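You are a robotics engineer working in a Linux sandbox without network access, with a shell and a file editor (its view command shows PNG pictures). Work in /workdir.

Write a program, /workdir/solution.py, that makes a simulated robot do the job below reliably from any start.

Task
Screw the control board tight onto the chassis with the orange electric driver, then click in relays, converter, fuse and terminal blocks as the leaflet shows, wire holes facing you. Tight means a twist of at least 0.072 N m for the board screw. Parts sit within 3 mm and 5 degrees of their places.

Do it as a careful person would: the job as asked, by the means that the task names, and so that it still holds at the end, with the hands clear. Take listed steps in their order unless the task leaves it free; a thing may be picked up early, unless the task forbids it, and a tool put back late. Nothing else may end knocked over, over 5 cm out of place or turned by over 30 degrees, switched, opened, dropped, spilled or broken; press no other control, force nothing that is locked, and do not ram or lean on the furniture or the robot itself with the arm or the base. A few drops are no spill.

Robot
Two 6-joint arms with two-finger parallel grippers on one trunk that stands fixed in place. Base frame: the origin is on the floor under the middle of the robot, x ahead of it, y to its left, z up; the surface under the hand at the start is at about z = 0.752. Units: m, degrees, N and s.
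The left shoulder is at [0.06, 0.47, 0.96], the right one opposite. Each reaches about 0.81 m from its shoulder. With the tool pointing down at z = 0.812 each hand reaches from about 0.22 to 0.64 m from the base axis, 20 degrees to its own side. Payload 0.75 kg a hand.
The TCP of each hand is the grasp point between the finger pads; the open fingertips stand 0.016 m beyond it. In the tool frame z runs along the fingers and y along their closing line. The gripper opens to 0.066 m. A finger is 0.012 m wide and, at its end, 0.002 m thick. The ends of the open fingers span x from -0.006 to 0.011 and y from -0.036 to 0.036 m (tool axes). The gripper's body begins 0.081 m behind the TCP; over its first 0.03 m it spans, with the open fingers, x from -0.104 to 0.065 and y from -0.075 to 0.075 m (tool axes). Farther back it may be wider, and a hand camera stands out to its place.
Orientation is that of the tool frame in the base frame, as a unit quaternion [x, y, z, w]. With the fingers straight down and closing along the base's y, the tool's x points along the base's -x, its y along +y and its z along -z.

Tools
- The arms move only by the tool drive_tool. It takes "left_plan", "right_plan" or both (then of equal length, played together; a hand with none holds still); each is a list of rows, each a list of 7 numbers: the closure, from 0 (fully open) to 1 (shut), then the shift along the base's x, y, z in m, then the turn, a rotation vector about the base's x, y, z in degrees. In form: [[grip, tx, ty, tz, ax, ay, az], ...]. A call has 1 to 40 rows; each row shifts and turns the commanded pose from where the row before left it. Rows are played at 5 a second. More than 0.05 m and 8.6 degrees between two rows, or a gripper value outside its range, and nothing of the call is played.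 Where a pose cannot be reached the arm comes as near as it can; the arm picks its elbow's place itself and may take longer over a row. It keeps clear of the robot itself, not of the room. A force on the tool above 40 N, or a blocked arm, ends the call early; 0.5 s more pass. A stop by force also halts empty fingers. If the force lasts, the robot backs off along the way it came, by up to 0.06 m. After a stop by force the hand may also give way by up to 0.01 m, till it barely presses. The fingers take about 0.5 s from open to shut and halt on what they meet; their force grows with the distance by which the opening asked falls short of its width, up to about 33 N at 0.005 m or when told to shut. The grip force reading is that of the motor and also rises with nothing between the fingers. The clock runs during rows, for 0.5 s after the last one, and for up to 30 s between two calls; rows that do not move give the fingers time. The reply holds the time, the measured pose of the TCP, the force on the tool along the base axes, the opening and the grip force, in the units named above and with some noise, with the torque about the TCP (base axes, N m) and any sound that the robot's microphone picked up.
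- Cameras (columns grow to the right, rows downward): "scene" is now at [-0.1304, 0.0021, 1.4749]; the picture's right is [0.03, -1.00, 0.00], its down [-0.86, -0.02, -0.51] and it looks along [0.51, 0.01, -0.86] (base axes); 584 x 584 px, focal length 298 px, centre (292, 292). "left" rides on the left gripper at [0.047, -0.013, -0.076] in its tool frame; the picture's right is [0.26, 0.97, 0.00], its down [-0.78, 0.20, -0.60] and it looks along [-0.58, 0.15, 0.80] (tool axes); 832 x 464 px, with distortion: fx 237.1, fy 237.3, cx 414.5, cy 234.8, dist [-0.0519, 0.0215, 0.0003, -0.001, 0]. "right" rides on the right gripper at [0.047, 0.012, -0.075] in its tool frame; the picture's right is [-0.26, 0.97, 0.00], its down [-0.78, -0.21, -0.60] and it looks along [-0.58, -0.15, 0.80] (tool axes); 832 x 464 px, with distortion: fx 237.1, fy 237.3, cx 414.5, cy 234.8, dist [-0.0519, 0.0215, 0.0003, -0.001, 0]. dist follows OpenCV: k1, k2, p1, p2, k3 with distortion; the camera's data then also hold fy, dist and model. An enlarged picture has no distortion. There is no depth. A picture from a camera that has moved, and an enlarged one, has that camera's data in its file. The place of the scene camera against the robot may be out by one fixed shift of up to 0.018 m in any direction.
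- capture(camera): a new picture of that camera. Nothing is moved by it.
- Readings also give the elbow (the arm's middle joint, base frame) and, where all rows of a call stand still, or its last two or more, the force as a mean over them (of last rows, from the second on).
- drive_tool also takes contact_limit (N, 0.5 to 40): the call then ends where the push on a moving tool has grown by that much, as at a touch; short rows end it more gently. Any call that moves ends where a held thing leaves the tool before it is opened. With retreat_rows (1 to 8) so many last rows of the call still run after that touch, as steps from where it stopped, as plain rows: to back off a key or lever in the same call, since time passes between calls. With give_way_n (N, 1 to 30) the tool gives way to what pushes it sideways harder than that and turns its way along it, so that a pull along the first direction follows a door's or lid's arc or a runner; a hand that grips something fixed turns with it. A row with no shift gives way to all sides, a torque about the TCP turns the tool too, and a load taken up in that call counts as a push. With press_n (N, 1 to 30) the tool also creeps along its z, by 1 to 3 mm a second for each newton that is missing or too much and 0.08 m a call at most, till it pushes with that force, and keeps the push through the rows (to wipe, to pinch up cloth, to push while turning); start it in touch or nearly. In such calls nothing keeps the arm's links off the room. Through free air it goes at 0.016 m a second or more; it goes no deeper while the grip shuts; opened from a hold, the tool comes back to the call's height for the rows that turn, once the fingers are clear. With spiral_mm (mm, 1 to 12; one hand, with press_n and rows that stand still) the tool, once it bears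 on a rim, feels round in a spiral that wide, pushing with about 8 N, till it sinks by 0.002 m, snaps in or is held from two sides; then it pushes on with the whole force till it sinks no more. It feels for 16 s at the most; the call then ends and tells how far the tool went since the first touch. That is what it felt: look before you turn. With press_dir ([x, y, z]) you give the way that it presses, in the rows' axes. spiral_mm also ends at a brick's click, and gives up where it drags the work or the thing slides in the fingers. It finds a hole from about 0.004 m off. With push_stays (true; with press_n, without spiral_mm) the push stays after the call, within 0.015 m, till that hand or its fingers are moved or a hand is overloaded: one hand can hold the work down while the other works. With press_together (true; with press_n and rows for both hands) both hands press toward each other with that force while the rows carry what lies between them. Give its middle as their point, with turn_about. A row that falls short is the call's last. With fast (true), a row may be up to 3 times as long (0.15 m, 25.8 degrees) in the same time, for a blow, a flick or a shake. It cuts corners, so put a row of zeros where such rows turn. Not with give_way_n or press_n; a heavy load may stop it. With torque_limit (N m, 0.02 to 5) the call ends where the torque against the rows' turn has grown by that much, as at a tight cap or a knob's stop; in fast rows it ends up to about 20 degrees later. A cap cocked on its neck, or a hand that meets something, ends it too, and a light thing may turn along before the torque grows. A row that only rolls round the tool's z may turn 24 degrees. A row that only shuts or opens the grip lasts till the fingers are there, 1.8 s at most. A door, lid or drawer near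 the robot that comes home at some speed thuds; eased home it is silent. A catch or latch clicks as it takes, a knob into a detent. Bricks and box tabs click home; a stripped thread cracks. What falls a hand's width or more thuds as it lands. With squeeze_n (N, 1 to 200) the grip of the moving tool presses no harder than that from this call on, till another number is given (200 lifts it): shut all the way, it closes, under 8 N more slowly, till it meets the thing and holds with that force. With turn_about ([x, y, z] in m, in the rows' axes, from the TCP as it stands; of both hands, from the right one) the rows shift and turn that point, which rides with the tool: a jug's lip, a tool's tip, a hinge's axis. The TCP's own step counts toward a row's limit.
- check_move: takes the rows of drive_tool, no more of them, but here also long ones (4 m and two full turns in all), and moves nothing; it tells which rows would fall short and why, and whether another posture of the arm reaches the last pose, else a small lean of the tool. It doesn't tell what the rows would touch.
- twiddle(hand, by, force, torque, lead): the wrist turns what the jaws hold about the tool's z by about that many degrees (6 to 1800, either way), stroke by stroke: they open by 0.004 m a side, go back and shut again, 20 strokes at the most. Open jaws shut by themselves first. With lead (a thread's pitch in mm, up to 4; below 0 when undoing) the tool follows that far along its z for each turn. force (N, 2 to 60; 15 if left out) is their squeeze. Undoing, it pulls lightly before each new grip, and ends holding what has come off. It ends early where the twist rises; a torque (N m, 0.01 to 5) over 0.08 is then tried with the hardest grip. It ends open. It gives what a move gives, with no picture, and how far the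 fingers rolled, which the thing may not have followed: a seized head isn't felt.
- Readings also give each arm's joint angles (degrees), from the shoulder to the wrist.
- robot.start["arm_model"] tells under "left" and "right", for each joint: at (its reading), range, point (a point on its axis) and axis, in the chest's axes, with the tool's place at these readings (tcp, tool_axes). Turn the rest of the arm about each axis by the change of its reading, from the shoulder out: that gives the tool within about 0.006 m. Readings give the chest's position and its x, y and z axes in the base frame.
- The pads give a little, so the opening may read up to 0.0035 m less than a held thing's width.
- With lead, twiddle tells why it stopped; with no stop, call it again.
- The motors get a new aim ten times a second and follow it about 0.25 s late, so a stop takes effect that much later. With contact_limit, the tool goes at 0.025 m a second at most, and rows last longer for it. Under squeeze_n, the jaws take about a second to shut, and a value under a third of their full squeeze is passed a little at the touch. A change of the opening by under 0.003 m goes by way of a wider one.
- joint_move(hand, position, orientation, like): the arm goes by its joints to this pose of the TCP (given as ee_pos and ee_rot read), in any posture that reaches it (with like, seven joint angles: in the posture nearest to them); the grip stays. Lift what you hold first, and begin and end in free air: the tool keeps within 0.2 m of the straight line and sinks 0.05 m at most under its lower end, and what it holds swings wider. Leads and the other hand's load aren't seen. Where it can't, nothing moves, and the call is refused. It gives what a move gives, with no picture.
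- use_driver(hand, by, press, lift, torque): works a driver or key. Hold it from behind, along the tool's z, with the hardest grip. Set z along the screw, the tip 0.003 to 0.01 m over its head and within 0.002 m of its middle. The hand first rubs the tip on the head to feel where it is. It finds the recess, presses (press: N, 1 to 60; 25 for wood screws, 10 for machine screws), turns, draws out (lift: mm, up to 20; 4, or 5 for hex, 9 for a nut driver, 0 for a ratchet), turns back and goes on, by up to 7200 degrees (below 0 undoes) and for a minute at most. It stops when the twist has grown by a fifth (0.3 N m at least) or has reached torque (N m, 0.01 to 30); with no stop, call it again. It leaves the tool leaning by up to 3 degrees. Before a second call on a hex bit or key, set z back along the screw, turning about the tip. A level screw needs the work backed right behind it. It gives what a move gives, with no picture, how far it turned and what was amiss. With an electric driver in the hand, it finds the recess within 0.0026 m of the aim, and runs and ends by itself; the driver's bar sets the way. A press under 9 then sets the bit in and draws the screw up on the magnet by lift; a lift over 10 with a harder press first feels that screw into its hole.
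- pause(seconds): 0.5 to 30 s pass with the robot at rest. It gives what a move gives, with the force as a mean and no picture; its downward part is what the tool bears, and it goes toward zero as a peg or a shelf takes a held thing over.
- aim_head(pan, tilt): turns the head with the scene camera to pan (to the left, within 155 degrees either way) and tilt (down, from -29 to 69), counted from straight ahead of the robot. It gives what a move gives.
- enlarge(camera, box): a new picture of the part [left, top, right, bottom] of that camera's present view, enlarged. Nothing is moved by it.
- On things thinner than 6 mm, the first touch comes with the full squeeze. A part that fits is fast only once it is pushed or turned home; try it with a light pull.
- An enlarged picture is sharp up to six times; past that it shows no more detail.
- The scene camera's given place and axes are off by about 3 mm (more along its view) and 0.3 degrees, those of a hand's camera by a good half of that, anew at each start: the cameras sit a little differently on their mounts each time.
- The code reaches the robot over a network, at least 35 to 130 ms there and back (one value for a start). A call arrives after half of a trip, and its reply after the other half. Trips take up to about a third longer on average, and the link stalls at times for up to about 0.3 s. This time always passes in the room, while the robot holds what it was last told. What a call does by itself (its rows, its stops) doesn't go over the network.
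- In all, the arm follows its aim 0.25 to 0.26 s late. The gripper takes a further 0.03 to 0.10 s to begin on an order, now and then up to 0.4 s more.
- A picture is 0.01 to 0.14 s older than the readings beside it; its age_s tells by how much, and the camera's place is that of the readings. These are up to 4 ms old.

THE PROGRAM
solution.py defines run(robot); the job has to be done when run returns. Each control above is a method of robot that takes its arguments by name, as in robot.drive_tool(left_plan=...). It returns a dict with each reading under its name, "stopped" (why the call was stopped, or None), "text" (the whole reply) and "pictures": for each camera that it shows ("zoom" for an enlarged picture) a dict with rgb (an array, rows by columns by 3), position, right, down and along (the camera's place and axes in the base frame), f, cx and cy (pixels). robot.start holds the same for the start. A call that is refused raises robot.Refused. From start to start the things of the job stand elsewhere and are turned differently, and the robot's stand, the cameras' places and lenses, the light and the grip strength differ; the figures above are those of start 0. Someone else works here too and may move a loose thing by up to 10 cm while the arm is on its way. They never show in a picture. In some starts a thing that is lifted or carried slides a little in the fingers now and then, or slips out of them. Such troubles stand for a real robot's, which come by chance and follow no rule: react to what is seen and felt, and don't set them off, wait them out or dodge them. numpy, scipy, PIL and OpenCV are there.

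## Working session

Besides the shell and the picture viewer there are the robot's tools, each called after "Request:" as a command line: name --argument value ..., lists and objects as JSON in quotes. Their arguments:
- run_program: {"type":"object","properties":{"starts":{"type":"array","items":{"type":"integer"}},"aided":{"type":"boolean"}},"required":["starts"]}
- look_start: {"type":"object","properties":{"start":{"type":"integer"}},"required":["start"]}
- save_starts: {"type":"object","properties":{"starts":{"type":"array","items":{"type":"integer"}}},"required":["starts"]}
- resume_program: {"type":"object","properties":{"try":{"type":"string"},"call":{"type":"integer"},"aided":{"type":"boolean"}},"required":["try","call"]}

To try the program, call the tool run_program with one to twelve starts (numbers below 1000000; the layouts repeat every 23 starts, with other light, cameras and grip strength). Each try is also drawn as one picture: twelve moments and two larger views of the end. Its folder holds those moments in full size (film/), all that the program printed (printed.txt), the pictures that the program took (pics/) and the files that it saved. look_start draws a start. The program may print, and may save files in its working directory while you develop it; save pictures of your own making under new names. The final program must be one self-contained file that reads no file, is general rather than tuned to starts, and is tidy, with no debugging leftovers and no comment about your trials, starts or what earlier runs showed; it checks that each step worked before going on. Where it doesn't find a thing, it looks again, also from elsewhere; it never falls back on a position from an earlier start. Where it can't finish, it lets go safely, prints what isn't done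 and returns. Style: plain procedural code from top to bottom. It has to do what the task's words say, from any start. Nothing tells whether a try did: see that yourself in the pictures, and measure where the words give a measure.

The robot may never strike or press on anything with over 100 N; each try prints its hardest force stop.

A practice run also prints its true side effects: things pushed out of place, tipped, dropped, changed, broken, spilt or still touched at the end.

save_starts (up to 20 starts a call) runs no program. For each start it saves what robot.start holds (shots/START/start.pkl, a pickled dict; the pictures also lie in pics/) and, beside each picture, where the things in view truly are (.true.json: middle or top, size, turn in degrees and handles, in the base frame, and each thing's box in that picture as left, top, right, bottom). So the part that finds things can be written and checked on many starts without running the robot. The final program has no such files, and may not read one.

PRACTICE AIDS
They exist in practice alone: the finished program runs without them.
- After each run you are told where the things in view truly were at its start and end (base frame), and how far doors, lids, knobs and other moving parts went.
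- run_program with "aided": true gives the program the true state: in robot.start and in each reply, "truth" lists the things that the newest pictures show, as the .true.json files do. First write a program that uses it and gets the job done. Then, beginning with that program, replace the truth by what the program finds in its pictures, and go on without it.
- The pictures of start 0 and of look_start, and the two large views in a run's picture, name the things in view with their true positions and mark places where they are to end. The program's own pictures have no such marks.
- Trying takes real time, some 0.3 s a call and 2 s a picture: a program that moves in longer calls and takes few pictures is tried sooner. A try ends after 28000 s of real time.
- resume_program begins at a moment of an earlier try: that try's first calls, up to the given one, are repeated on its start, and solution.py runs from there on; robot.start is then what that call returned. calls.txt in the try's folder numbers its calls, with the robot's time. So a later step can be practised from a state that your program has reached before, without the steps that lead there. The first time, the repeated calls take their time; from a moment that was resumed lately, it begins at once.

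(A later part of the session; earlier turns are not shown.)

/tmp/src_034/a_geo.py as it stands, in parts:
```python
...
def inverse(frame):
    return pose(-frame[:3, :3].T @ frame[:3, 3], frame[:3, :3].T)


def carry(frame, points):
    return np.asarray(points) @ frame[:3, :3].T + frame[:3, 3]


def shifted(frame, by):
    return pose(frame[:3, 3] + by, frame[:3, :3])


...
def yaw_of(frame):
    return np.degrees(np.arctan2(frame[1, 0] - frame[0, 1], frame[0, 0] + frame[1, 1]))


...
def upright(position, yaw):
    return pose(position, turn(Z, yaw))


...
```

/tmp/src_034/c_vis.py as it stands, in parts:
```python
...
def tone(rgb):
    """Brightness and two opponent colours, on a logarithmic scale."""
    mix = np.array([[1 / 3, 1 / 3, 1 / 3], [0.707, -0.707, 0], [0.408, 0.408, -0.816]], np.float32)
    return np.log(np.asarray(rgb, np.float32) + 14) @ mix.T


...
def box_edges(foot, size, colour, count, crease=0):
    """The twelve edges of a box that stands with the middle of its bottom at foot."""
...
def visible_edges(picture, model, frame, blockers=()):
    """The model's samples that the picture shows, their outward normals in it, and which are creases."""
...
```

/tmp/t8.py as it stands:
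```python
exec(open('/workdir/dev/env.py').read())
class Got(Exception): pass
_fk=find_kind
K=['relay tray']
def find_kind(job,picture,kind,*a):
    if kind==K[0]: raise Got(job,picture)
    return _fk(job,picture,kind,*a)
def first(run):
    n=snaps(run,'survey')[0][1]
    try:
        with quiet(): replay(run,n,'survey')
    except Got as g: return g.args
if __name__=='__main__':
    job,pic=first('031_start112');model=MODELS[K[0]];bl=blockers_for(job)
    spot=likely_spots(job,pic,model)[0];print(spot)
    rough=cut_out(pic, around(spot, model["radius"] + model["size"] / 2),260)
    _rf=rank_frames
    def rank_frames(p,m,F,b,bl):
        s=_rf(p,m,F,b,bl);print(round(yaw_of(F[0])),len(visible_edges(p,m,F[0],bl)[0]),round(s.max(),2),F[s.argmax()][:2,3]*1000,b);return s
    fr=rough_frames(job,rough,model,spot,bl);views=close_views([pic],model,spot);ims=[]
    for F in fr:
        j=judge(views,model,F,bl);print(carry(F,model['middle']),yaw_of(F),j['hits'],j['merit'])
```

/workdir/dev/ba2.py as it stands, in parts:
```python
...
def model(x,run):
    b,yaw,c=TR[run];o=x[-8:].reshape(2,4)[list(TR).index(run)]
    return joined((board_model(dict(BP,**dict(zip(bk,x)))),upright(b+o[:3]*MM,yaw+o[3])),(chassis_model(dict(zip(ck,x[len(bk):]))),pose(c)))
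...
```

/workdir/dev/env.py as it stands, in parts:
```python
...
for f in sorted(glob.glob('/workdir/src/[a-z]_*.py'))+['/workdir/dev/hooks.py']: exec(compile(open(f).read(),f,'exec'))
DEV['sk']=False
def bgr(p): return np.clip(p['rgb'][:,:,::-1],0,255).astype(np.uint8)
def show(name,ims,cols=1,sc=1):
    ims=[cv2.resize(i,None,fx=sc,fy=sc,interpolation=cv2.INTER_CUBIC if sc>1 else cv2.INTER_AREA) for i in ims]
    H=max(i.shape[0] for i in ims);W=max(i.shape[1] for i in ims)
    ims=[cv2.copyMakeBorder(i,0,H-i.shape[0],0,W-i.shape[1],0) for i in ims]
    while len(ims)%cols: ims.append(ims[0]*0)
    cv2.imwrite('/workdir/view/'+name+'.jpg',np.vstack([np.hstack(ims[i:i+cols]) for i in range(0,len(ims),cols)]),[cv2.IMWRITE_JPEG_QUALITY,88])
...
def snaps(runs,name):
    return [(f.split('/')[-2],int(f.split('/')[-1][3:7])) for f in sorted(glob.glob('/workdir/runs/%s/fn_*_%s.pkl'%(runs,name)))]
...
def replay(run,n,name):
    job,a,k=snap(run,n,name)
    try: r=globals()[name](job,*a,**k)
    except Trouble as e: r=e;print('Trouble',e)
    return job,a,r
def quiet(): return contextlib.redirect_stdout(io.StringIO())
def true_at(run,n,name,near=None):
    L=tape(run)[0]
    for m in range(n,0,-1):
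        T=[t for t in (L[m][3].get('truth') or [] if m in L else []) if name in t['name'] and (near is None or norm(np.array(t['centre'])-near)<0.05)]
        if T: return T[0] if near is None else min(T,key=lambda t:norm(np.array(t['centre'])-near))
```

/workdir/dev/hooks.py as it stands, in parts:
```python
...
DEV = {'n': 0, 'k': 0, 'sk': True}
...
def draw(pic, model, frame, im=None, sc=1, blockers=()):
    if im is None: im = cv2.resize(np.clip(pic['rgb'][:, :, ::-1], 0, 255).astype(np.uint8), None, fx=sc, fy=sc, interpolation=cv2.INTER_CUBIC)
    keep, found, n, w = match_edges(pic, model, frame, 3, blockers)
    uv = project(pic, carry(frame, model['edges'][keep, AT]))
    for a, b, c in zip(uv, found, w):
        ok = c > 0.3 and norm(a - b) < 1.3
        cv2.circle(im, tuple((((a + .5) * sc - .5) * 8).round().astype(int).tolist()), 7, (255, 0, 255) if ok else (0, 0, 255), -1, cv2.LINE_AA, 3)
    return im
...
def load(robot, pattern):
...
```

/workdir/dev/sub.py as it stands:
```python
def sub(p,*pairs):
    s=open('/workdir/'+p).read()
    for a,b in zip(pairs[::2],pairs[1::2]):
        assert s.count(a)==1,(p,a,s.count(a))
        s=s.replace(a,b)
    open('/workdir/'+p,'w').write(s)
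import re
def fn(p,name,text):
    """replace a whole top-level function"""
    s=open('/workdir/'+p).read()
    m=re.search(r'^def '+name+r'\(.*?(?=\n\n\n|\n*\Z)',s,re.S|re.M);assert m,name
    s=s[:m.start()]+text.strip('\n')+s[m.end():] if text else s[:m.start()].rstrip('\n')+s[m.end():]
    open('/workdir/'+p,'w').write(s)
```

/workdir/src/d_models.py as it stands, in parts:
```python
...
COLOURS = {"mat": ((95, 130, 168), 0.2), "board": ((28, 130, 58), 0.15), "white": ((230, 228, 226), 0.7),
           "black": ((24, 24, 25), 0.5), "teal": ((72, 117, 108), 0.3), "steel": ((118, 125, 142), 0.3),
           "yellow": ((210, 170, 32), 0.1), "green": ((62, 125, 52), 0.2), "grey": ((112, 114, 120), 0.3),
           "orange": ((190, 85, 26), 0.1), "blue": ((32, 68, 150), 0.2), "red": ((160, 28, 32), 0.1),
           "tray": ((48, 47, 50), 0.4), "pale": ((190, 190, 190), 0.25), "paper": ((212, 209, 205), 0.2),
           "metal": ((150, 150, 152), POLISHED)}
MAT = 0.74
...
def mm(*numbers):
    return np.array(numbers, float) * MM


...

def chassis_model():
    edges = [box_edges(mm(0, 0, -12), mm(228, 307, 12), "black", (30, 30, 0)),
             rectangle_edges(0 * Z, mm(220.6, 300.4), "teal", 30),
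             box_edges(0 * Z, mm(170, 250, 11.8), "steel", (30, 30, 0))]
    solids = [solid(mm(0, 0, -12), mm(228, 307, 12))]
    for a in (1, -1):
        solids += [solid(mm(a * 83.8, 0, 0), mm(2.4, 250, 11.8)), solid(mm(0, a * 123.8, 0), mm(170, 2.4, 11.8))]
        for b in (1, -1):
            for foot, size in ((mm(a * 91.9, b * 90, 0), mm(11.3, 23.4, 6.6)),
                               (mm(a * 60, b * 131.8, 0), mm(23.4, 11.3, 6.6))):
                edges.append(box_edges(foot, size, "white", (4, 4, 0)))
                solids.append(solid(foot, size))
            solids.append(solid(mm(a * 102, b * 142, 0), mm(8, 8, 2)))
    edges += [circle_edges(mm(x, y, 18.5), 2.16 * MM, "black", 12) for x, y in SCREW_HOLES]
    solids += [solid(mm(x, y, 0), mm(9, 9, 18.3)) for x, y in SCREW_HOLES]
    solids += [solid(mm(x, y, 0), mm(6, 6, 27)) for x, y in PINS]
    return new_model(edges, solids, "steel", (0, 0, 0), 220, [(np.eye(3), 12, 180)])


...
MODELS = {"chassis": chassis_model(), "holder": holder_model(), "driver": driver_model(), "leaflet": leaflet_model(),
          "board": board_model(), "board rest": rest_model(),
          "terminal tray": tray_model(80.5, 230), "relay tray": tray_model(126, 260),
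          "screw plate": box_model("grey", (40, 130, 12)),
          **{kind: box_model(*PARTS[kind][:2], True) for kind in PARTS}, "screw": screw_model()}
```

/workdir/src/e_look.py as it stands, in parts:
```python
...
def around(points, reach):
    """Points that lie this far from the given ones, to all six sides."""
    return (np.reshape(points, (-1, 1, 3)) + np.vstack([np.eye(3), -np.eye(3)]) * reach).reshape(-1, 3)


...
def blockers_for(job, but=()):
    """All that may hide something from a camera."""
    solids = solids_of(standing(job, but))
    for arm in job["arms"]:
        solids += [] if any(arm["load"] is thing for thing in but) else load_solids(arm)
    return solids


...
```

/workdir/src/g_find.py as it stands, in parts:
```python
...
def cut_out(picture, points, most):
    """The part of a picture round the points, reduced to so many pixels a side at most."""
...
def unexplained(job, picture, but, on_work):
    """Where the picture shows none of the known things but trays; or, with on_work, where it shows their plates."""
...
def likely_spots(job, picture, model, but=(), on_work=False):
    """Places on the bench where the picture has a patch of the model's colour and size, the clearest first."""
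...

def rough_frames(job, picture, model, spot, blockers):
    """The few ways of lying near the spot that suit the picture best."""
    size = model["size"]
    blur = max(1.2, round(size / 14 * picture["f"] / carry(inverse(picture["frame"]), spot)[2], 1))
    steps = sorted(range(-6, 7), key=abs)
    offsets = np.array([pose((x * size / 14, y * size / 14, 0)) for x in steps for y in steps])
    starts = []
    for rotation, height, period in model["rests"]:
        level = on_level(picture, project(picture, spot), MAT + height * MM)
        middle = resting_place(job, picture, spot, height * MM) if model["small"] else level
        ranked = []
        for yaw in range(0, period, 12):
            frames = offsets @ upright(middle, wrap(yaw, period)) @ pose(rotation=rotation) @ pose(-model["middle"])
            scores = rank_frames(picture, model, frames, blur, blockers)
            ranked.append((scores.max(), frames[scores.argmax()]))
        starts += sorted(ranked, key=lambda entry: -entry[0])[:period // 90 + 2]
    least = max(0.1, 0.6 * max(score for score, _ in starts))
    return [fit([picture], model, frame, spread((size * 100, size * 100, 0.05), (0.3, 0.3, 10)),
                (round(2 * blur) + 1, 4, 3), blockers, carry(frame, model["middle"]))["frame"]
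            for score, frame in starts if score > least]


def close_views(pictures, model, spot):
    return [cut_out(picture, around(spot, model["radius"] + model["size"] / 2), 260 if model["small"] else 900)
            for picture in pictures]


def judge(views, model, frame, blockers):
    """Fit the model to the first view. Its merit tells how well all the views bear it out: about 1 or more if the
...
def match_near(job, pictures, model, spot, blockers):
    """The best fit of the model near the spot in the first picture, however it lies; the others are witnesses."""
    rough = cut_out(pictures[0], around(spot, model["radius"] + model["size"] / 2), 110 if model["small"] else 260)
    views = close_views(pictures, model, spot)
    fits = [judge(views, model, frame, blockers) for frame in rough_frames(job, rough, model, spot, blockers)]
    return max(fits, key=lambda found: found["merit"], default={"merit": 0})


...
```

```bash
cd /workdir; cat > /tmp/t9.py <<'E'
__name__='x'
exec(open('/tmp/t8.py').read())
job,pic=first('031_start112');model=MODELS[K[0]];bl=blockers_for(job)
spot=likely_spots(job,pic,model)[0];print(spot)
rough=cut_out(pic, around(spot, model["radius"] + model["size"] / 2),260)
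print(true_at('031_start112',17,'relay tray'))
F=upright([.585,.32,MAT],0)
print(rank_frames(rough,model,[shifted(F,X*d) for d in np.arange(-.05,.03,.007)],6.3,bl))
v=close_views([pic],model,spot)[0]
show('a',[draw(rough,model,F,sc=3,blockers=bl),draw(v,model,F,blockers=bl),draw(v,model,upright([.545,.319,MAT],0),blockers=bl)],3,0.8)
print(tone(np.float32([[24,24,25],[60,58,62],[95,130,168]])),COLOURS['black'])
E
python3 /tmp/t9.py; sed -n 1,58p src/c_vis.py
```

```text
[0.59 0.31 0.74]
None
[0.33 0.35 0.36 0.37 0.4  0.43 0.47 0.51 0.54 0.54 0.52 0.46]
[[ 3.65  0.   -0.02]
 [ 4.3   0.02 -0.03]
 [ 4.96 -0.2  -0.3 ]] ((24, 24, 25), 0.5)

# ------------------------------------------------------------------ fitting edge models to pictures
# An edge model is an array with one row for each sample point on an edge of a thing.

AT, ALONG, INWARD, FACE_A, FACE_B, TONE = (slice(i, i + 3) for i in range(0, 18, 3))
LIGHT, CREASE, SPAN = 18, 19, 20
POLISHED, THREADED = 0, -1      # in the column LIGHT, for bare metal


def tone(rgb):
    """Brightness and two opponent colours, on a logarithmic scale."""
    mix = np.array([[1 / 3, 1 / 3, 1 / 3], [0.707, -0.707, 0], [0.408, 0.408, -0.816]], np.float32)
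    return np.log(np.asarray(rgb, np.float32) + 14) @ mix.T


def edge_rows(points, along, inward, face_a, face_b, colour, length, crease=0):
    rows = np.zeros((len(points), 21))
    rows[:, AT], rows[:, ALONG], rows[:, INWARD] = points, along, inward
    rows[:, FACE_A], rows[:, FACE_B] = face_a, face_b
    rows[:, TONE], rows[:, LIGHT] = tone(COLOURS[colour][0]), COLOURS[colour][1]
    rows[:, CREASE], rows[:, SPAN] = crease, length / max(len(points), 1)
    return rows


def line_edge(start, end, inward, face_a, face_b, colour, count, crease=0):
    start, end = np.asarray(start, float), np.asarray(end, float)
    points = start + np.outer((np.arange(count) + 0.75) / (count + 0.5), end - start)
    return edge_rows(points, unit(end - start), inward, face_a, face_b, colour, norm(end - start), crease)


def rectangle_edges(centre, size, colour, count, inside=1, axes=(X, Y, Z)):
    """A flat rectangle of that colour; with inside -1, a window in that colour."""
    rows = []
    for i in (0, 1):
        for side in (-1, 1):
            middle, half = centre + side * axes[i] * size[i] / 2, axes[1 - i] * size[1 - i] / 2
            rows.append(line_edge(middle - half, middle + half, -side * inside * axes[i],
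                                  axes[2], axes[2], colour, count))
    return np.vstack(rows)


def circle_edges(centre, radius, colour, count, inside=1):
    angles = np.arange(count) * 2 * np.pi / count
    outward = np.c_[np.cos(angles), np.sin(angles), np.zeros(count)]
    return edge_rows(centre + radius * outward, np.cross(Z, outward), -inside * outward, Z, Z, colour,
                     2 * np.pi * radius)


def box_edges(foot, size, colour, count, crease=0):
    """The twelve edges of a box that stands with the middle of its bottom at foot."""
    axes, rows = np.eye(3), []
    for i, j, k in ((0, 1, 2), (1, 2, 0), (2, 0, 1)):
        for a in (-1, 1):
            for b in (-1, 1):
                middle = foot + (Z * size[2] + a * axes[i] * size[i] + b * axes[j] * size[j]) / 2
                half = axes[k] * size[k] / 2
                rows.append(line_edge(middle - half, middle + half, -a * axes[i] - b * axes[j], a * axes[i],
                                      b * axes[j], colour, np.resize(count, 3)[k], crease))
```

View /workdir/view/a.jpg

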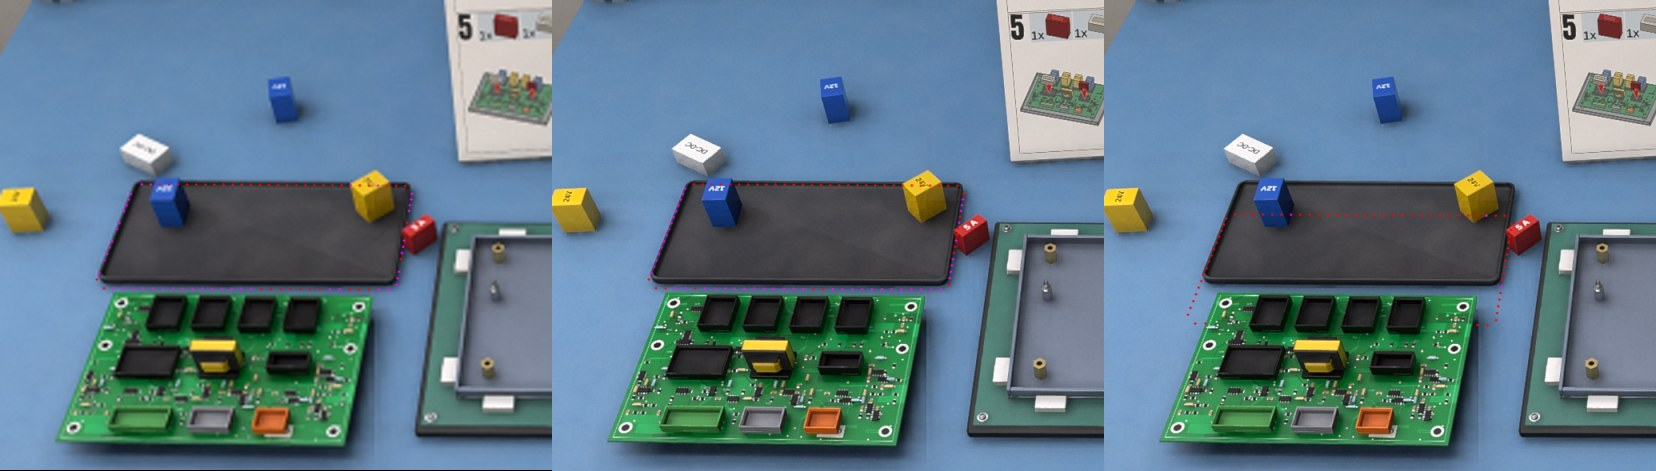

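```bash
cd /workdir; cat >> /tmp/t9.py <<'E'
F0=upright([*spot[:2],MAT],0);print(F0[:3,3]*1000)
print(rank_frames(rough,model,[F0]+[shifted(F,X*d) for d in np.arange(-.05,.03,.007)],6.3,bl))
print(len(visible_edges(rough,model,F0,bl)[0]),len(visible_edges(rough,model,shifted(F,-X*.05),bl)[0]))
for b in (3,4,5): print(rank_frames(rough,model,[F0]+[shifted(F,X*d) for d in np.arange(-.05,.03,.007)],b,bl))
m2=dict(model,edges=box_edges(mm(0, 0, 4.3), mm(126,260, 4.7), "tray", (16, 30, 0)))
print(rank_frames(rough,m2,[F0]+[shifted(F,X*d) for d in np.arange(-.05,.03,.007)],6.3,bl))
E
python3 /tmp/t9.py | tail -7; cat dev/tsurvey.py
```

```text
[586.   305.42 740.  ]
[0.24 0.31 0.38 0.4  0.37 0.32 0.31 0.34 0.37 0.4  0.4  0.35 0.28]
85 60
[0.27 0.33 0.39 0.33 0.24 0.18 0.08 0.19 0.51 0.57 0.36 0.2  0.2 ]
[0.22 0.34 0.4  0.38 0.28 0.17 0.14 0.28 0.45 0.51 0.43 0.27 0.2 ]
[0.22 0.33 0.4  0.39 0.32 0.22 0.22 0.32 0.41 0.45 0.43 0.33 0.24]
[0.32 0.29 0.38 0.41 0.41 0.4  0.37 0.41 0.45 0.46 0.43 0.37 0.28]
exec(open('/workdir/dev/env.py').read())
NAMES={'white converter':'converter','red fuse carrier':'fuse','board screw':'screw','control board':'board','control chassis':'chassis','electric cross screwdriver':'driver'}
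for pat in sys.argv[1:]:
  for run in sorted({r for r,n in snaps(pat,'survey')}):
    n=snaps(run,'survey')[0][1]
    if n>20: continue
    t0=time.time();o=io.StringIO();DEV['sk']=[]
    with contextlib.redirect_stdout(o): job,a,r=replay(run,n,'survey')
    cv2.imwrite('/workdir/view/find_%s.jpg'%run,DEV['sk'][-1])
    open('/tmp/find_%s.txt'%run,'w').write(o.getvalue())
    L=tape(run)[0]
    T=list({(t['name'],tuple(t['centre'])):t for m in L if m<45 for t in L[m][3].get('truth') or []}.values())
    out=[];E=[]
    for t in job['things'][1:]:
        if t['frame'] is None: out.append('MISSING '+t['kind']);continue
        c=[x for x in T if NAMES.get(x['name'],x['name'])==t['kind']]
        if not c: continue
        m=middle_of(t) if t['kind']!='screw' else carry(t['frame'],mm(0,0,10));x=min(c,key=lambda x:norm(x['centre']-m));E.append(((m-x['centre'])*1000,t,x))
    off=np.median([e[0] for e in E],0)*[1,1,0] if E else np.zeros(3)
    for e,t,x in E:
        e=e-off;dy=0 if t['kind']=='screw' else wrap(yaw_of(t['frame'])-x['yaw']-90,360 if 'block' in t['kind'] or t['kind']=='board' else 180)
        if t['model']['size']>.05: e[2]=0
        if norm(e)>4 or (abs(dy)>3 and not (abs(dy)>177 and t['marks'][0]<.5)) or abs(lean_of(t['frame'])-x['tilt'])>4 or (t['kind'] in PARTS and (t['marks'][1]<.5 )): out.append('%s %s yaw %.0f lean %.0f/%d %s'%(t['kind'],e.round(1),dy,lean_of(t['frame']),x['tilt'],t['marks']))
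    B=bench_grid(.004,0)[job['bench']>0]
    print(run,B.min(0)[:2],B.max(0)[:2],'%.1fs'%(time.time()-t0),off.round(1),*out,sep=' | ')
```

```bash
cd /workdir; python3 - <<'E'
import sys;sys.path.insert(0,'dev')
from sub import *
sub('src/g_find.py','''    blur = max(1.2, round(size / 14 * picture["f"] / carry(inverse(picture["frame"]), spot)[2], 1))''',
'''    blur = np.clip(round(size / 14 * picture["f"] / carry(inverse(picture["frame"]), spot)[2], 1), 1.2, 4.5)''')
sub('src/d_models.py','''"steel", (0, 0, 0), 220, [(np.eye(3), 12, 180)])''','''"steel", (0, 0, 0), 220, [(np.eye(3), height, 180) for height in (12, -3, 27)])''')
sub('src/d_models.py','''def chassis_model():
''','''def chassis_model():
    """It is the first thing to be found, when the camera's own height is still in doubt."""
''')
sub('dev/tsurvey.py',"""  for run in sorted({r for r,n in snaps(pat,'survey')}):""","""  for run in sorted({r for r,n in snaps(pat,'survey')})[int(os.environ.get('P',0))::int(os.environ.get('N',1))]:""")
sub('dev/tsurvey.py',"""    cv2.imwrite('/workdir/view/find_%s.jpg'%run,DEV['sk'][-1])\n""","")
sub('dev/tsurvey.py',"""DEV['sk']=[]""","DEV['sk']=False")
sub('dev/tsurvey.py',"""print(run,B.min(0)[:2],B.max(0)[:2],'%.1fs'%(time.time()-t0),off.round(1),*out,sep=' | ')""","""print(run,'%.0fs'%(time.time()-t0),' '.join(l.split()[-1] for l in [l for l in o.getvalue().split('\\n') if ' found ' in l][:8]),*out,sep=' | ',flush=True)""")
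E
rm -f view/find_*; python3 - <<'E'
exec(open('/workdir/dev/env.py').read())
_r=rank_frames;S={}
def rank_frames(p,m,F,b,bl=()):
    S.setdefault([k for k in MODELS if MODELS[k] is m][0],set()).add(float(b));return _r(p,m,F,b,bl)
with quiet(): replay('031_start112',17,'survey')
print(S)
E
export OMP_NUM_THREADS=1 OPENBLAS_NUM_THREADS=1; P=0 N=2 python3 dev/tsurvey.py '0*' > /tmp/m0.txt 2>&1 & P=1 N=2 python3 dev/tsurvey.py '0*' > /tmp/m1.txt 2>&1; wait; sort /tmp/m0.txt /tmp/m1.txt | sed -E 's/ +/ /g' > /tmp/sv.txt; wc -l /tmp/sv.txt; awk -F'|' 'NF>3' /tmp/sv.txt; awk -F'|' '{n=split($3,a," "); for(i=1;i<=n;i++) if(!(i in m)||a[i]<m[i]) m[i]=a[i]} END{for(i=1;i<=8;i++) printf "%s ",m[i]}' /tmp/sv.txt; grep -E "start(193|112|217)" /tmp/sv.txt
```

```text
{'chassis': {4.5}, 'holder': {4.5}, 'driver': {2.6}, 'leaflet': {4.5}, 'board': {4.5}, 'terminal tray': {4.5}, 'relay tray': {4.5}, 'screw plate': {3.8, 4.5}, 'blue relay': {1.7, 1.6}, 'yellow relay': {1.7}, 'converter': {1.6}, 'fuse': {1.4}, 'green terminal block': {1.9}, 'grey terminal block': {1.5}, 'orange terminal block': {1.3}, 'screw': {1.5, 1.8, 1.7}}
101 /tmp/sv.txt
030_start73 | 7s | 1.11 1.23 1.31 1.06 1.17 1.23 1.09 1.14 | leaflet [-26.4 -3. 0. ] yaw -1 lean 0/0 [0. 0.]
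030_start77 | 8s | 1.18 1.3 1.28 1.07 1.19 1.23 1.21 1.25 | leaflet [-27.3 -4.2 0. ] yaw -1 lean 0/0 [0. 0.]
030_start80 | 8s | 1.1 1.09 1.3 1.06 1.19 1.25 1.21 1.23 | leaflet [-26.1 1.9 0. ] yaw 1 lean 0/0 [0. 0.] | board [3.9 1.7 0. ] yaw -0 lean 0/0 [0. 0.] | screw [ 0. -1.2 -0. ] yaw 0 lean 0/13 [0. 0.]
030_start81 | 8s | 1.16 1.3 1.29 1.02 1.15 1.22 1.29 1.18 | leaflet [-26. -2.9 0. ] yaw -1 lean 0/0 [0. 0.] | green terminal block [ 1.2 -0.5 -0. ] yaw 1 lean 0/0 [0.48 0.3 ]
030_start84 | 9s | 1.15 1.27 1.3 1.07 1.24 1.25 1.22 1.29 | leaflet [-26.2 0.8 0. ] yaw 0 lean 0/0 [0. 0.] | screw [ 3. -2.1 -6.3] yaw 0 lean 82/0 [0. 0.]
030_start85 | 12s | 1.18 1.28 1.3 1.07 1.15 1.24 1.15 1.16 | leaflet [-27.3 2.1 0. ] yaw 0 lean 0/0 [0. 0.]
030_start87 | 9s | 1.12 1.3 1.3 1.07 1.16 1.25 1.23 1.25 | leaflet [-26.4 -0.9 0. ] yaw -0 lean 0/0 [0. 0.]
031_start101 | 9s | 1.16 1.27 1.29 1.07 1.19 1.25 1.22 1.19 | green terminal block [-0.5 0.6 -0. ] yaw 0 lean 0/0 [1. 0.46]
031_start102 | 12s | 1.15 1.26 1.25 1.06 1.27 1.26 1.14 1.26 | MISSING screw | leaflet [-26.6 -0.9 0. ] yaw -1 lean 0/0 [0. 0.] | screw [ 7. -4.5 -6.3] yaw 0 lean 82/0 [0. 0.]
031_start105 | 9s | 1.07 1.29 1.29 1.07 1.21 1.25 1.13 1.14 | leaflet [-26. -5.4 0. ] yaw 0 lean 0/0 [0. 0.]
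031_start106 | 8s | 1.11 1.22 1.29 1.06 1.12 1.22 1.2 1.21 | yellow relay [ 4.4 -0.9 0.5] yaw -1 lean 0/0 [1. 2.]
031_start115 | 9s | 1.14 1.3 1.27 1.07 1.2 1.24 1.26 1.28 | leaflet [-26.9 -3.8 0. ] yaw -1 lean 0/0 [0. 0.]
031_start117 | 8s | 1.08 1.24 1.21 1.02 1.21 1.25 1.21 1.19 | leaflet [-25.4 1.7 0. ] yaw 1 lean 0/0 [0. 0.] | yellow relay [-0.4 1.2 0.5] yaw 4 lean 0/0 [1. 2.]
031_start91 | 10s | 1.14 1.28 1.3 1.07 1.28 1.22 1.11 1.24 | leaflet [-25.7 -3.6 0. ] yaw 0 lean 0/0 [0. 0.] | board [4. 0.9 0. ] yaw -0 lean 1/0 [0. 0.] | board rest [4. 0.9 0. ] yaw -0 lean 0/0 [0. 0.]
031_start95 | 10s | 1.14 1.26 1.22 1.06 1.24 1.25 1.24 1.24 | yellow relay [-3.9 -1.7 0.5] yaw 0 lean 0/0 [1. 2.]
032_start102 | 10s | 1.16 1.25 1.26 1.06 1.28 1.26 1.12 1.22 | MISSING screw | leaflet [-26.6 -0.7 0. ] yaw -0 lean 0/0 [0. 0.] | orange terminal block [ 0.8 -0.5 -0. ] yaw 3 lean 0/0 [0. 1.]
032_start117 | 13s | 1.05 1.28 1.2 1.02 1.21 1.26 1.22 1.17 | leaflet [-25. 1.6 0. ] yaw 1 lean 0/0 [0. 0.]
032_start118 | 9s | 1.14 1.23 1.3 1.06 1.22 1.24 1.19 1.26 | orange terminal block [-0.2 0.4 -0. ] yaw -4 lean 0/0 [1. 1.]
032_start119 | 8s | 1.15 1.3 1.29 1.06 1.17 1.23 1.27 1.24 | leaflet [-27. -1.9 0. ] yaw -1 lean 0/0 [0. 0.] | green terminal block [-0.6 -0.6 -0. ] yaw -180 lean 0/0 [0. 0.36]
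032_start120 | 10s | 1.1 1.24 1.29 1.07 1.15 1.27 1.27 1.23 | leaflet [-27.4 -3.9 0. ] yaw -0 lean 0/0 [0. 0.]
032_start122 | 9s | 1.09 1.3 1.3 1.07 1.22 1.24 1.16 1.17 | orange terminal block [-0.5 -0.1 0. ] yaw -0 lean 0/0 [1. 0.29]
032_start123 | 9s | 1.19 1.29 1.29 1.07 1.21 1.22 1.25 1.21 | leaflet [-27.1 -4.4 0. ] yaw -1 lean 0/0 [0. 0.]
032_start124 | 9s | 1.08 1.25 1.3 1.07 1.27 1.27 1.23 1.16 | leaflet [-25.7 -6.6 0. ] yaw -1 lean 0/0 [0. 0.]
032_start125 | 11s | 1.16 1.25 1.27 1.06 1.23 1.24 1.18 1.11 | MISSING screw | leaflet [-27.1 -1.5 0. ] yaw -1 lean 0/0 [0. 0.] | yellow relay [ 4.9 0.8 -3.5] yaw -0 lean 0/0 [1. 2.] | green terminal block [-0.2 0.2 -0. ] yaw 3 lean 180/0 [0. 0.28] | screw [ 6.1 -4.6 -6.3] yaw 0 lean 82/0 [0. 0.]
032_start126 | 10s | 1.06 1.17 1.29 1.06 1.22 1.24 1.22 1.13 | leaflet [-26.8 2.3 0. ] yaw 1 lean 0/0 [0. 0.] | screw [ 4.5 -0. -6.3] yaw 0 lean 82/13 [0. 0.]
032_start127 | 7s | 1.09 1.29 1.3 1.02 1.07 1.22 1.28 1.04 | leaflet [-25.9 -4.7 0. ] yaw -1 lean 0/0 [0. 0.]
035_start133 | 8s | 1.18 1.3 1.27 1.07 1.16 1.25 1.22 1.28 | leaflet [-26.6 -0.8 0. ] yaw -0 lean 0/0 [0. 0.]
036_start140 | 14s | 1.08 1.27 1.19 1.02 1.22 1.26 1.22 1.11 | leaflet [-25.8 2.5 0. ] yaw 1 lean 0/0 [0. 0.] | relay tray [-4.6 -0.3 0. ] yaw 0 lean 0/0 [0. 0.] | yellow relay [-1.3 1.6 0.5] yaw 4 lean 0/0 [1. 2.] | converter [-5.9 -1.2 -0. ] yaw 0 lean 0/0 [0.82 1.82] | green terminal block [ 3.2 -2.9 -0. ] yaw -179 lean 0/0 [0. 1.]
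036_start141 | 6s | 1.24 1.26 1.29 1.06 1.23 1.25 1.15 1.2 | orange terminal block [ 0. 0.4 -0. ] yaw -3 lean 0/0 [1. 1.]
036_start142 | 9s | 1.15 1.3 1.25 1.06 1.18 1.23 1.26 1.26 | leaflet [-27. -1.8 0. ] yaw -1 lean 0/0 [0. 0.]
036_start143 | 9s | 1.16 1.26 1.29 1.07 1.15 1.24 1.28 1.26 | leaflet [-27.6 -4.4 0. ] yaw -0 lean 0/0 [0. 0.] | green terminal block [-0.5 -0.1 -0. ] yaw 2 lean 0/0 [0. 0.21] | screw [ 7.6 -4.2 -6.3] yaw 0 lean 82/0 [0. 0.]
036_start145 | 9s | 1.07 1.2 1.29 1.07 1.21 1.26 1.12 1.17 | blue relay [-4.2 -1. 0.5] yaw -0 lean 0/0 [1. 2.]
036_start146 | 7s | 1.13 1.22 1.27 1.07 1.17 1.22 1.24 1.26 | leaflet [-27. -2.8 0. ] yaw -1 lean 0/0 [0. 0.]
036_start147 | 8s | 1.11 1.26 1.3 1.07 1.24 1.23 1.23 1.16 | leaflet [-26. -6.5 0. ] yaw -1 lean 0/0 [0. 0.]
036_start148 | 10s | 1.13 1.26 1.23 1.06 1.24 1.24 1.08 1.27 | MISSING screw | leaflet [-27. -1.4 0. ] yaw -1 lean 0/0 [0. 0.] | screw [ 6.7 -4.7 -6.3] yaw 0 lean 82/0 [0. 0.]
036_start149 | 8s | 1.12 1.12 1.3 1.06 1.21 1.25 1.22 1.2 | leaflet [-26.3 2.2 0. ] yaw 1 lean 0/0 [0. 0.] | screw [-1.2 -0.8 -0. ] yaw 0 lean 0/13 [0. 0.]
036_start150 | 7s | 1.13 1.3 1.3 1.02 1.15 1.23 1.26 1.18 | leaflet [-27.5 -3.5 0. ] yaw -0 lean 0/0 [0. 0.]
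037_start151 | 5s | 1.07 1.3 1.3 1.07 1.21 1.23 1.18 1.86 | MISSING relay tray | yellow relay [ 4.8 2.2 -3.5] yaw 1 lean 0/0 [1. 2.] | yellow relay [ 4.5 2.2 -3.5] yaw 1 lean 0/0 [1. 2.] | converter [ 3.7 1.4 -4. ] yaw 0 lean 0/0 [1. 2.]
037_start153 | 6s | 1.18 1.27 1.29 1.07 1.22 1.23 1.24 1.21 | leaflet [-27.1 2. 0. ] yaw 0 lean 0/0 [0. 0.] | screw [ 6.9 -4. -6.3] yaw 0 lean 82/0 [0. 0.]
037_start154 | 6s | 1.13 1.27 1.3 1.07 1.18 1.24 1.19 1.22 | leaflet [-27.3 1.3 0. ] yaw 0 lean 0/0 [0. 0.]
037_start155 | 7s | 1.13 1.24 1.27 1.02 1.13 1.27 1.26 1.24 | leaflet [-27.2 0.7 0. ] yaw 0 lean 0/0 [0. 0.]
037_start156 | 6s | 1.14 1.29 1.3 1.07 1.15 1.25 1.22 1.09 | leaflet [-26. -0.7 0. ] yaw -0 lean 0/0 [0. 0.]
040_start163 | 9s | 1.09 1.27 1.2 1.02 1.2 1.24 1.21 1.22 | leaflet [-25.5 0.9 0. ] yaw 0 lean 0/0 [0. 0.] | orange terminal block [-0.3 -0.1 -0. ] yaw 2 lean 0/0 [0. 0.27]
040_start164 | 7s | 1.14 1.27 1.27 1.06 1.22 1.25 1.14 1.13 | orange terminal block [ 0.2 0.7 -0. ] yaw -4 lean 0/0 [1. 1.]
040_start165 | 9s | 1.14 1.28 1.29 1.06 1.18 1.22 1.27 1.11 | leaflet [-26.5 -1.1 0. ] yaw -1 lean 0/0 [0. 0.]
040_start166 | 10s | 1.13 1.2 1.31 1.07 1.15 1.24 1.24 1.17 | leaflet [-27.3 -5.2 0. ] yaw -0 lean 0/0 [0. 0.]
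040_start169 | 8s | 1.14 1.26 1.23 1.07 1.21 1.24 1.24 1.11 | leaflet [-27. -4.7 0. ] yaw -1 lean 0/0 [0. 0.]
040_start170 | 11s | 1.11 1.26 1.28 1.07 1.26 1.26 1.23 1.17 | leaflet [-25.4 -6.6 0. ] yaw -1 lean 0/0 [0. 0.]
040_start171 | 10s | 1.15 1.2 1.27 1.06 1.24 1.25 1.14 1.27 | MISSING screw | leaflet [-26.2 -0.4 0. ] yaw -0 lean 0/0 [0. 0.] | green terminal block [ 1.1 0.5 -0. ] yaw -179 lean 0/0 [0. 0.36] | orange terminal block [ 1.4 -0.3 -0. ] yaw 3 lean 0/0 [0. 1.] | screw [ 8. -4.2 -6.3] yaw 0 lean 82/0 [0. 0.]
040_start172 | 8s | 1.12 1.23 1.3 1.06 1.22 1.26 1.22 1.29 | leaflet [-26.6 2.6 0. ] yaw 1 lean 0/0 [0. 0.] | screw [-0.2 -0.6 -0. ] yaw 0 lean 0/13 [0. 0.]
040_start173 | 8s | 1.13 1.28 1.3 1.03 1.12 1.22 1.29 1.19 | blue relay [4.5 0.3 0.5] yaw -2 lean 0/0 [1. 2.]
041_start176 | 10s | 1.17 1.11 1.29 1.07 1.21 1.22 1.17 1.14 | relay tray [-4.3 0. 0. ] yaw 0 lean 0/0 [0. 0.] | blue relay [-4.3 -0. 0.5] yaw 1 lean 0/0 [1. 2.]
041_start177 | 9s | 1.13 1.17 1.3 1.07 1.15 1.24 1.2 1.23 | leaflet [-27.5 1.4 0. ] yaw 0 lean 0/0 [0. 0.]
041_start178 | 10s | 1.12 1.19 1.23 1.02 1.14 1.26 1.28 1.25 | leaflet [-27.8 1.3 0. ] yaw 0 lean 0/0 [0. 0.]
041_start179 | 8s | 1.19 1.3 1.31 1.07 1.16 1.25 1.18 1.29 | leaflet [-27.1 -0.5 0. ] yaw -0 lean 0/0 [0. 0.] | green terminal block [ 0.5 0. -0. ] yaw 1 lean 0/0 [1. 0.26]
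041_start181 | 9s | 1.17 1.2 1.3 1.07 1.26 1.23 1.17 1.21 | leaflet [-27.6 -4. 0. ] yaw -1 lean 0/0 [0. 0.] | converter [ 4.2 -0.6 -0. ] yaw -1 lean 0/0 [1. 2.]
041_start184 | 8s | 1.16 1.29 1.29 1.07 1.19 1.24 1.25 1.2 | yellow relay [-3.9 1.7 0.5] yaw 0 lean 0/0 [1. 2.] | screw [ 8.7 -4. -6.3] yaw 0 lean 82/0 [0. 0.]
042_start188 | 9s | 1.12 1.23 1.3 1.06 1.17 1.23 1.27 1.17 | leaflet [-26.8 -3.8 0. ] yaw -1 lean 0/0 [0. 0.]
042_start189 | 7s | 1.11 1.18 1.31 1.07 1.14 1.24 1.25 1.2 | leaflet [-27. -4.6 0. ] yaw -0 lean 0/0 [0. 0.] | green terminal block [-0.2 -0. -0. ] yaw 2 lean 0/0 [0. 0.09]
042_start191 | 9s | 1.13 1.28 1.29 1.07 1.21 1.24 1.18 1.21 | green terminal block [ 0.1 0. -0. ] yaw 1 lean 0/0 [0. 0.03]
042_start192 | 9s | 1.12 1.31 1.24 1.07 1.21 1.23 1.24 1.14 | leaflet [-26.7 -3.6 0. ] yaw -1 lean 0/0 [0. 0.]
042_start193 | 10s | 1.09 1.22 1.3 1.07 1.24 1.26 1.24 1.14 | leaflet [-27. -7.4 0. ] yaw -1 lean 0/0 [0. 0.] | screw [ 4. -4. -6.3] yaw 0 lean 82/0 [0. 0.]
042_start194 | 11s | 1.13 1.24 1.26 1.06 1.24 1.25 1.17 1.17 | MISSING screw | leaflet [-26.5 -0.1 0. ] yaw -1 lean 0/0 [0. 0.] | orange terminal block [ 1.3 -0.4 -0. ] yaw 4 lean 0/0 [0. 1.]
042_start195 | 8s | 1.11 1.24 1.29 1.06 1.21 1.24 1.22 1.2 | leaflet [-26.1 2.2 0. ] yaw 1 lean 0/0 [0. 0.] | screw [-0.8 -0.7 -0. ] yaw 0 lean 0/13 [0. 0.]
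042_start197 | 9s | 1.08 1.3 1.3 1.07 1.22 1.24 1.12 1.28 | leaflet [-26.6 -5.5 0. ] yaw 0 lean 0/0 [0. 0.]
043_start212 | 9s | 1.1 1.25 1.3 1.07 1.14 1.27 1.25 1.15 | leaflet [-27.4 -3.4 0. ] yaw -0 lean 0/0 [0. 0.]
043_start217 | 10s | 1.19 1.16 1.25 1.06 1.25 1.25 1.21 1.15 | MISSING screw | leaflet [-27.1 -1. 0. ] yaw -1 lean 0/0 [0. 0.] | green terminal block [ 0. 0.1 -0. ] yaw -180 lean 0/0 [0. 0.41] | orange terminal block [ 0.2 -0.8 -0. ] yaw 3 lean 0/0 [0. 1.] | screw [ 6. -4.5 -6.3] yaw 0 lean 82/0 [0. 0.]
043_start218 | 8s | 1.11 1.24 1.28 1.06 1.24 1.26 1.22 1.2 | leaflet [-26.6 2.6 0. ] yaw 1 lean 0/0 [0. 0.] | screw [-1.2 -0.4 -0. ] yaw 0 lean 0/13 [0. 0.]
043_start219 | 7s | 1.2 1.3 1.3 1.02 1.16 1.22 1.28 1.13 | green terminal block [ 0.6 -0.8 -0. ] yaw 1 lean 0/0 [0.74 0.03]
043_start220 | 8s | 1.06 1.28 1.29 1.07 1.21 1.25 1.12 1.18 | leaflet [-26.9 -3.4 0. ] yaw 1 lean 0/0 [0. 0.] | orange terminal block [ 4.1 -0.9 -0. ] yaw 179 lean 0/0 [0. 1.] | screw [ 4.2 -1. -0. ] yaw 0 lean 0/0 [0. 0.]
043_start221 | 8s | 1.14 1.29 1.29 1.06 1.16 1.22 1.12 1.22 | screw [ 7.1 -2.7 -6.3] yaw 0 lean 82/0 [0. 0.]
043_start222 | 10s | 1.14 1.21 1.29 1.07 1.22 1.22 1.09 1.22 | board [4.6 2.1 0. ] yaw -0 lean 0/0 [0. 0.]
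1.05 1.09 1.19 1.02 1.07 1.2 1.08 1.04 031_start112 | 9s | 1.2 1.27 1.3 1.07 1.27 1.24 1.17 1.13
042_start193 | 10s | 1.09 1.22 1.3 1.07 1.24 1.26 1.24 1.14 | leaflet [-27. -7.4 0. ] yaw -1 lean 0/0 [0. 0.] | screw [ 4. -4. -6.3] yaw 0 lean 82/0 [0. 0.]
043_start217 | 10s | 1.19 1.16 1.25 1.06 1.25 1.25 1.21 1.15 | MISSING screw | leaflet [-27.1 -1. 0. ] yaw -1 lean 0/0 [0. 0.] | green terminal block [ 0. 0.1 -0. ] yaw -180 lean 0/0 [0. 0.41] | orange terminal block [ 0.2 -0.8 -0. ] yaw 3 lean 0/0 [0. 1.] | screw [ 6. -4.5 -6.3] yaw 0 lean 82/0 [0. 0.]
```

```bash
cd /workdir; cat > /tmp/t10.py <<'E'
exec(open('/workdir/dev/env.py').read())
class Got(Exception): pass
_fk=find_kind;_mn=match_near
def find_kind(job,picture,kind,*a):
    if kind=='blue relay': raise Got()
    C.clear();r=_fk(job,picture,kind,*a)
    if C:
        c=max(C,key=lambda c:c[0]['merit']) if r else C[0]
        S.append((run,kind,*c[1:]))
    return r
def match_near(job,pics,model,spot,bl):
    r=_mn(job,pics,model,spot,bl)
    u=lambda p:dict(p,rgb=np.float16(p['rgb']))
    C.append((r,u(cut_out(pics[0], around(spot, model["radius"] + model["size"] / 2),260)),u(close_views(pics,model,spot)[0]),spot,bl));return r
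C=[];S=[]
for run in sorted({f.split('/')[-2] for f in glob.glob('/workdir/runs/0*/fn_000*_survey.pkl')})[int(sys.argv[1])::2]:
    try:
        with quiet(): replay(run,snaps(run,'survey')[0][1],'survey')
    except Got: pass
pickle.dump(S,open('/tmp/big%s.pkl'%sys.argv[1],'wb'))
E
cat > /tmp/t11.py <<'E'
exec(open('/workdir/dev/env.py').read())
import collections
S=pickle.load(open('/tmp/big%s.pkl'%sys.argv[1],'rb'))
src=open('/workdir/src/g_find.py').read();src=src[src.index('def rough_frames'):src.index('def close_views')]
for name,subs in (('12/4.5',[]),('6/4.5',[('period, 12)','period, 6)')]),('6/none',[('period, 12)','period, 6)'),('4.5)','99)')]),('6/3.5',[('period, 12)','period, 6)'),('4.5)','3.5)')])):
    s=src
    for a,b in subs: assert a in s;s=s.replace(a,b)
    exec(s);R=collections.defaultdict(collections.Counter)
    for run,kind,rough,view,spot,bl in S:
        m=MODELS[kind];u=lambda p:dict(p,rgb=np.float32(p['rgb']))
        v=[u(view)];ok=[judge(v,m,F,bl)['merit']>0.98 for F in rough_frames(None,u(rough),m,spot,bl)]
        R[kind][ok.index(True) if any(ok) else 'none']+=1
    print(name,{k:dict(v) for k,v in R.items()},flush=True)
E
export OMP_NUM_THREADS=1 OPENBLAS_NUM_THREADS=1; (python3 /tmp/t10.py 0; python3 /tmp/t11.py 0) > /tmp/m0.txt 2>&1 & (python3 /tmp/t10.py 1; python3 /tmp/t11.py 1) > /tmp/m1.txt 2>&1; wait; sort /tmp/m0.txt /tmp/m1.txt
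```

```text
Still running in the background as job /tmp/bash_jobs.1000/2aae5e362446 (pid 16947).
```

```bash
cat /tmp/bash_jobs.1000/2aae5e362446/stdout
```

```text
                  ~~~~^^^^^^^^^^^^^^^^^^^^^^^^^^^^^^^^^^^
    S=pickle.load(open('/tmp/big%s.pkl'%sys.argv[1],'rb'))
  File "/tmp/t11.py", line 3, in <module>
bash: line 444: 16953 Killed                     python3 /tmp/t10.py 1
12/4.5 {'chassis': {0: 51}, 'holder': {0: 51}, 'driver': {0: 49, 1: 2}, 'leaflet': {0: 51}, 'board': {0: 51}, 'terminal tray': {0: 51}, 'relay tray': {0: 50, 'none': 1}, 'screw plate': {1: 1, 0: 50}}
6/3.5 {'chassis': {0: 51}, 'holder': {0: 51}, 'driver': {0: 49, 1: 2}, 'leaflet': {0: 51}, 'board': {0: 51}, 'terminal tray': {0: 51}, 'relay tray': {0: 49, 1: 1, 2: 1}, 'screw plate': {1: 1, 0: 50}}
6/4.5 {'chassis': {0: 51}, 'holder': {0: 51}, 'driver': {0: 49, 1: 2}, 'leaflet': {0: 51}, 'board': {0: 51}, 'terminal tray': {0: 51}, 'relay tray': {0: 50, 3: 1}, 'screw plate': {1: 1, 0: 50}}
6/none {'chassis': {0: 51}, 'holder': {0: 51}, 'driver': {0: 49, 1: 2}, 'leaflet': {0: 51}, 'board': {0: 51}, 'terminal tray': {0: 51}, 'relay tray': {0: 49, 1: 1, 2: 1}, 'screw plate': {1: 1, 0: 50}}
FileNotFoundError: [Errno 2] No such file or directory: '/tmp/big1.pkl'
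Traceback (most recent call last):
```

```bash
cd /workdir; rm /tmp/big0.pkl; python3 - <<'E'
import sys;sys.path.insert(0,'dev')
from sub import *
sub('src/g_find.py','''    views = close_views(pictures, model, spot)
    fits = [judge''','''    if model["colour"] == "tray":
        rough["free"] = unexplained(job, rough, (), False)
    views = close_views(pictures, model, spot)
    fits = [judge''')
E
cat > /tmp/t9.py <<'E'
__name__='x'
exec(open('/tmp/t8.py').read())
for run in '031_start112 037_start151 031_start105 040_start174 042_start197 043_start220 041_start181 036_start148 043_start222 030_start73'.split():
    job,pic=first(run);model=MODELS[K[0]];bl=blockers_for(job)
    spot=likely_spots(job,pic,model)[0]
    rough=cut_out(pic, around(spot, model["radius"] + model["size"] / 2),260);rough["free"] = unexplained(job, rough, (), False)
    S=[];_rf=rank_frames
    def rank_frames(p,m,F,b,bl):
        s=_rf(p,m,F,b,bl);S.append(s.max());return s
    fr=rough_frames(job,rough,model,spot,bl);views=close_views([pic],model,spot);rank_frames=_rf
    js=[judge(views,model,F,bl) for F in fr]
    print(run,np.array(S),np.array([j['merit'] for j in js]),np.array([yaw_of(j['frame']) for j in js]))
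E
python3 /tmp/t9.py
```

```text
031_start112 [0.45 0.34 0.24 0.27 0.22 0.2  0.25 0.29 0.3  0.29 0.22 0.28 0.29 0.28 0.38] [1.17 1.16 1.16 0.74] [ -0.12  -0.12  -0.13 -89.92]
037_start151 [0.44 0.46 0.39 0.35 0.31 0.25 0.23 0.37 0.31 0.23 0.23 0.19 0.23 0.23 0.26] [0.77 1.11 0.44 0.54] [ 4.82  1.28 24.17 85.11]
031_start105 [0.3  0.22 0.17 0.15 0.16 0.18 0.22 0.3  0.31 0.23 0.17 0.15 0.19 0.22 0.23] [0.59 0.64 0.68 0.42] [-89.88   0.07  90.07 -17.53]
040_start174 [0.32 0.21 0.17 0.16 0.15 0.17 0.2  0.27 0.27 0.23 0.17 0.14 0.18 0.21 0.23] [0.72 0.6  0.6  0.54] [  0.32 -89.6   90.4  -77.39]
042_start197 [0.38 0.45 0.38 0.34 0.3  0.24 0.24 0.3  0.23 0.21 0.23 0.2  0.24 0.22 0.27] [1.1  1.1  0.55 0.48] [ 1.22  1.24 19.37 27.09]
043_start220 [0.3  0.21 0.17 0.17 0.16 0.18 0.24 0.32 0.32 0.23 0.18 0.15 0.21 0.23 0.26] [0.6  0.6  0.75 0.66] [-89.39  90.58   0.45   0.49]
041_start181 [0.43 0.33 0.24 0.26 0.22 0.21 0.25 0.29 0.3  0.29 0.21 0.29 0.26 0.29 0.36] [1.17 1.15 1.16 0.74] [ -0.39  -0.38  -0.38 -90.14]
036_start148 [0.61 0.41 0.29 0.3  0.25 0.29 0.27 0.25 0.4  0.34 0.28 0.24 0.24 0.31 0.41] [1.08 1.08 1.07 0.71] [ -0.18  -0.19  -0.16 -90.02]
043_start222 [0.41 0.26 0.2  0.2  0.19 0.18 0.24 0.35 0.29 0.22 0.18 0.18 0.21 0.24 0.25] [0.65 0.56 0.53 0.46] [ -0.19  90.13 -89.69  13.44]
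030_start73 [0.31 0.27 0.18 0.18 0.15 0.16 0.23 0.33 0.31 0.2  0.15 0.16 0.21 0.33 0.24] [0.67 0.41 0.71 0.57] [ 89.72 -31.82  -0.15 -90.11]
```

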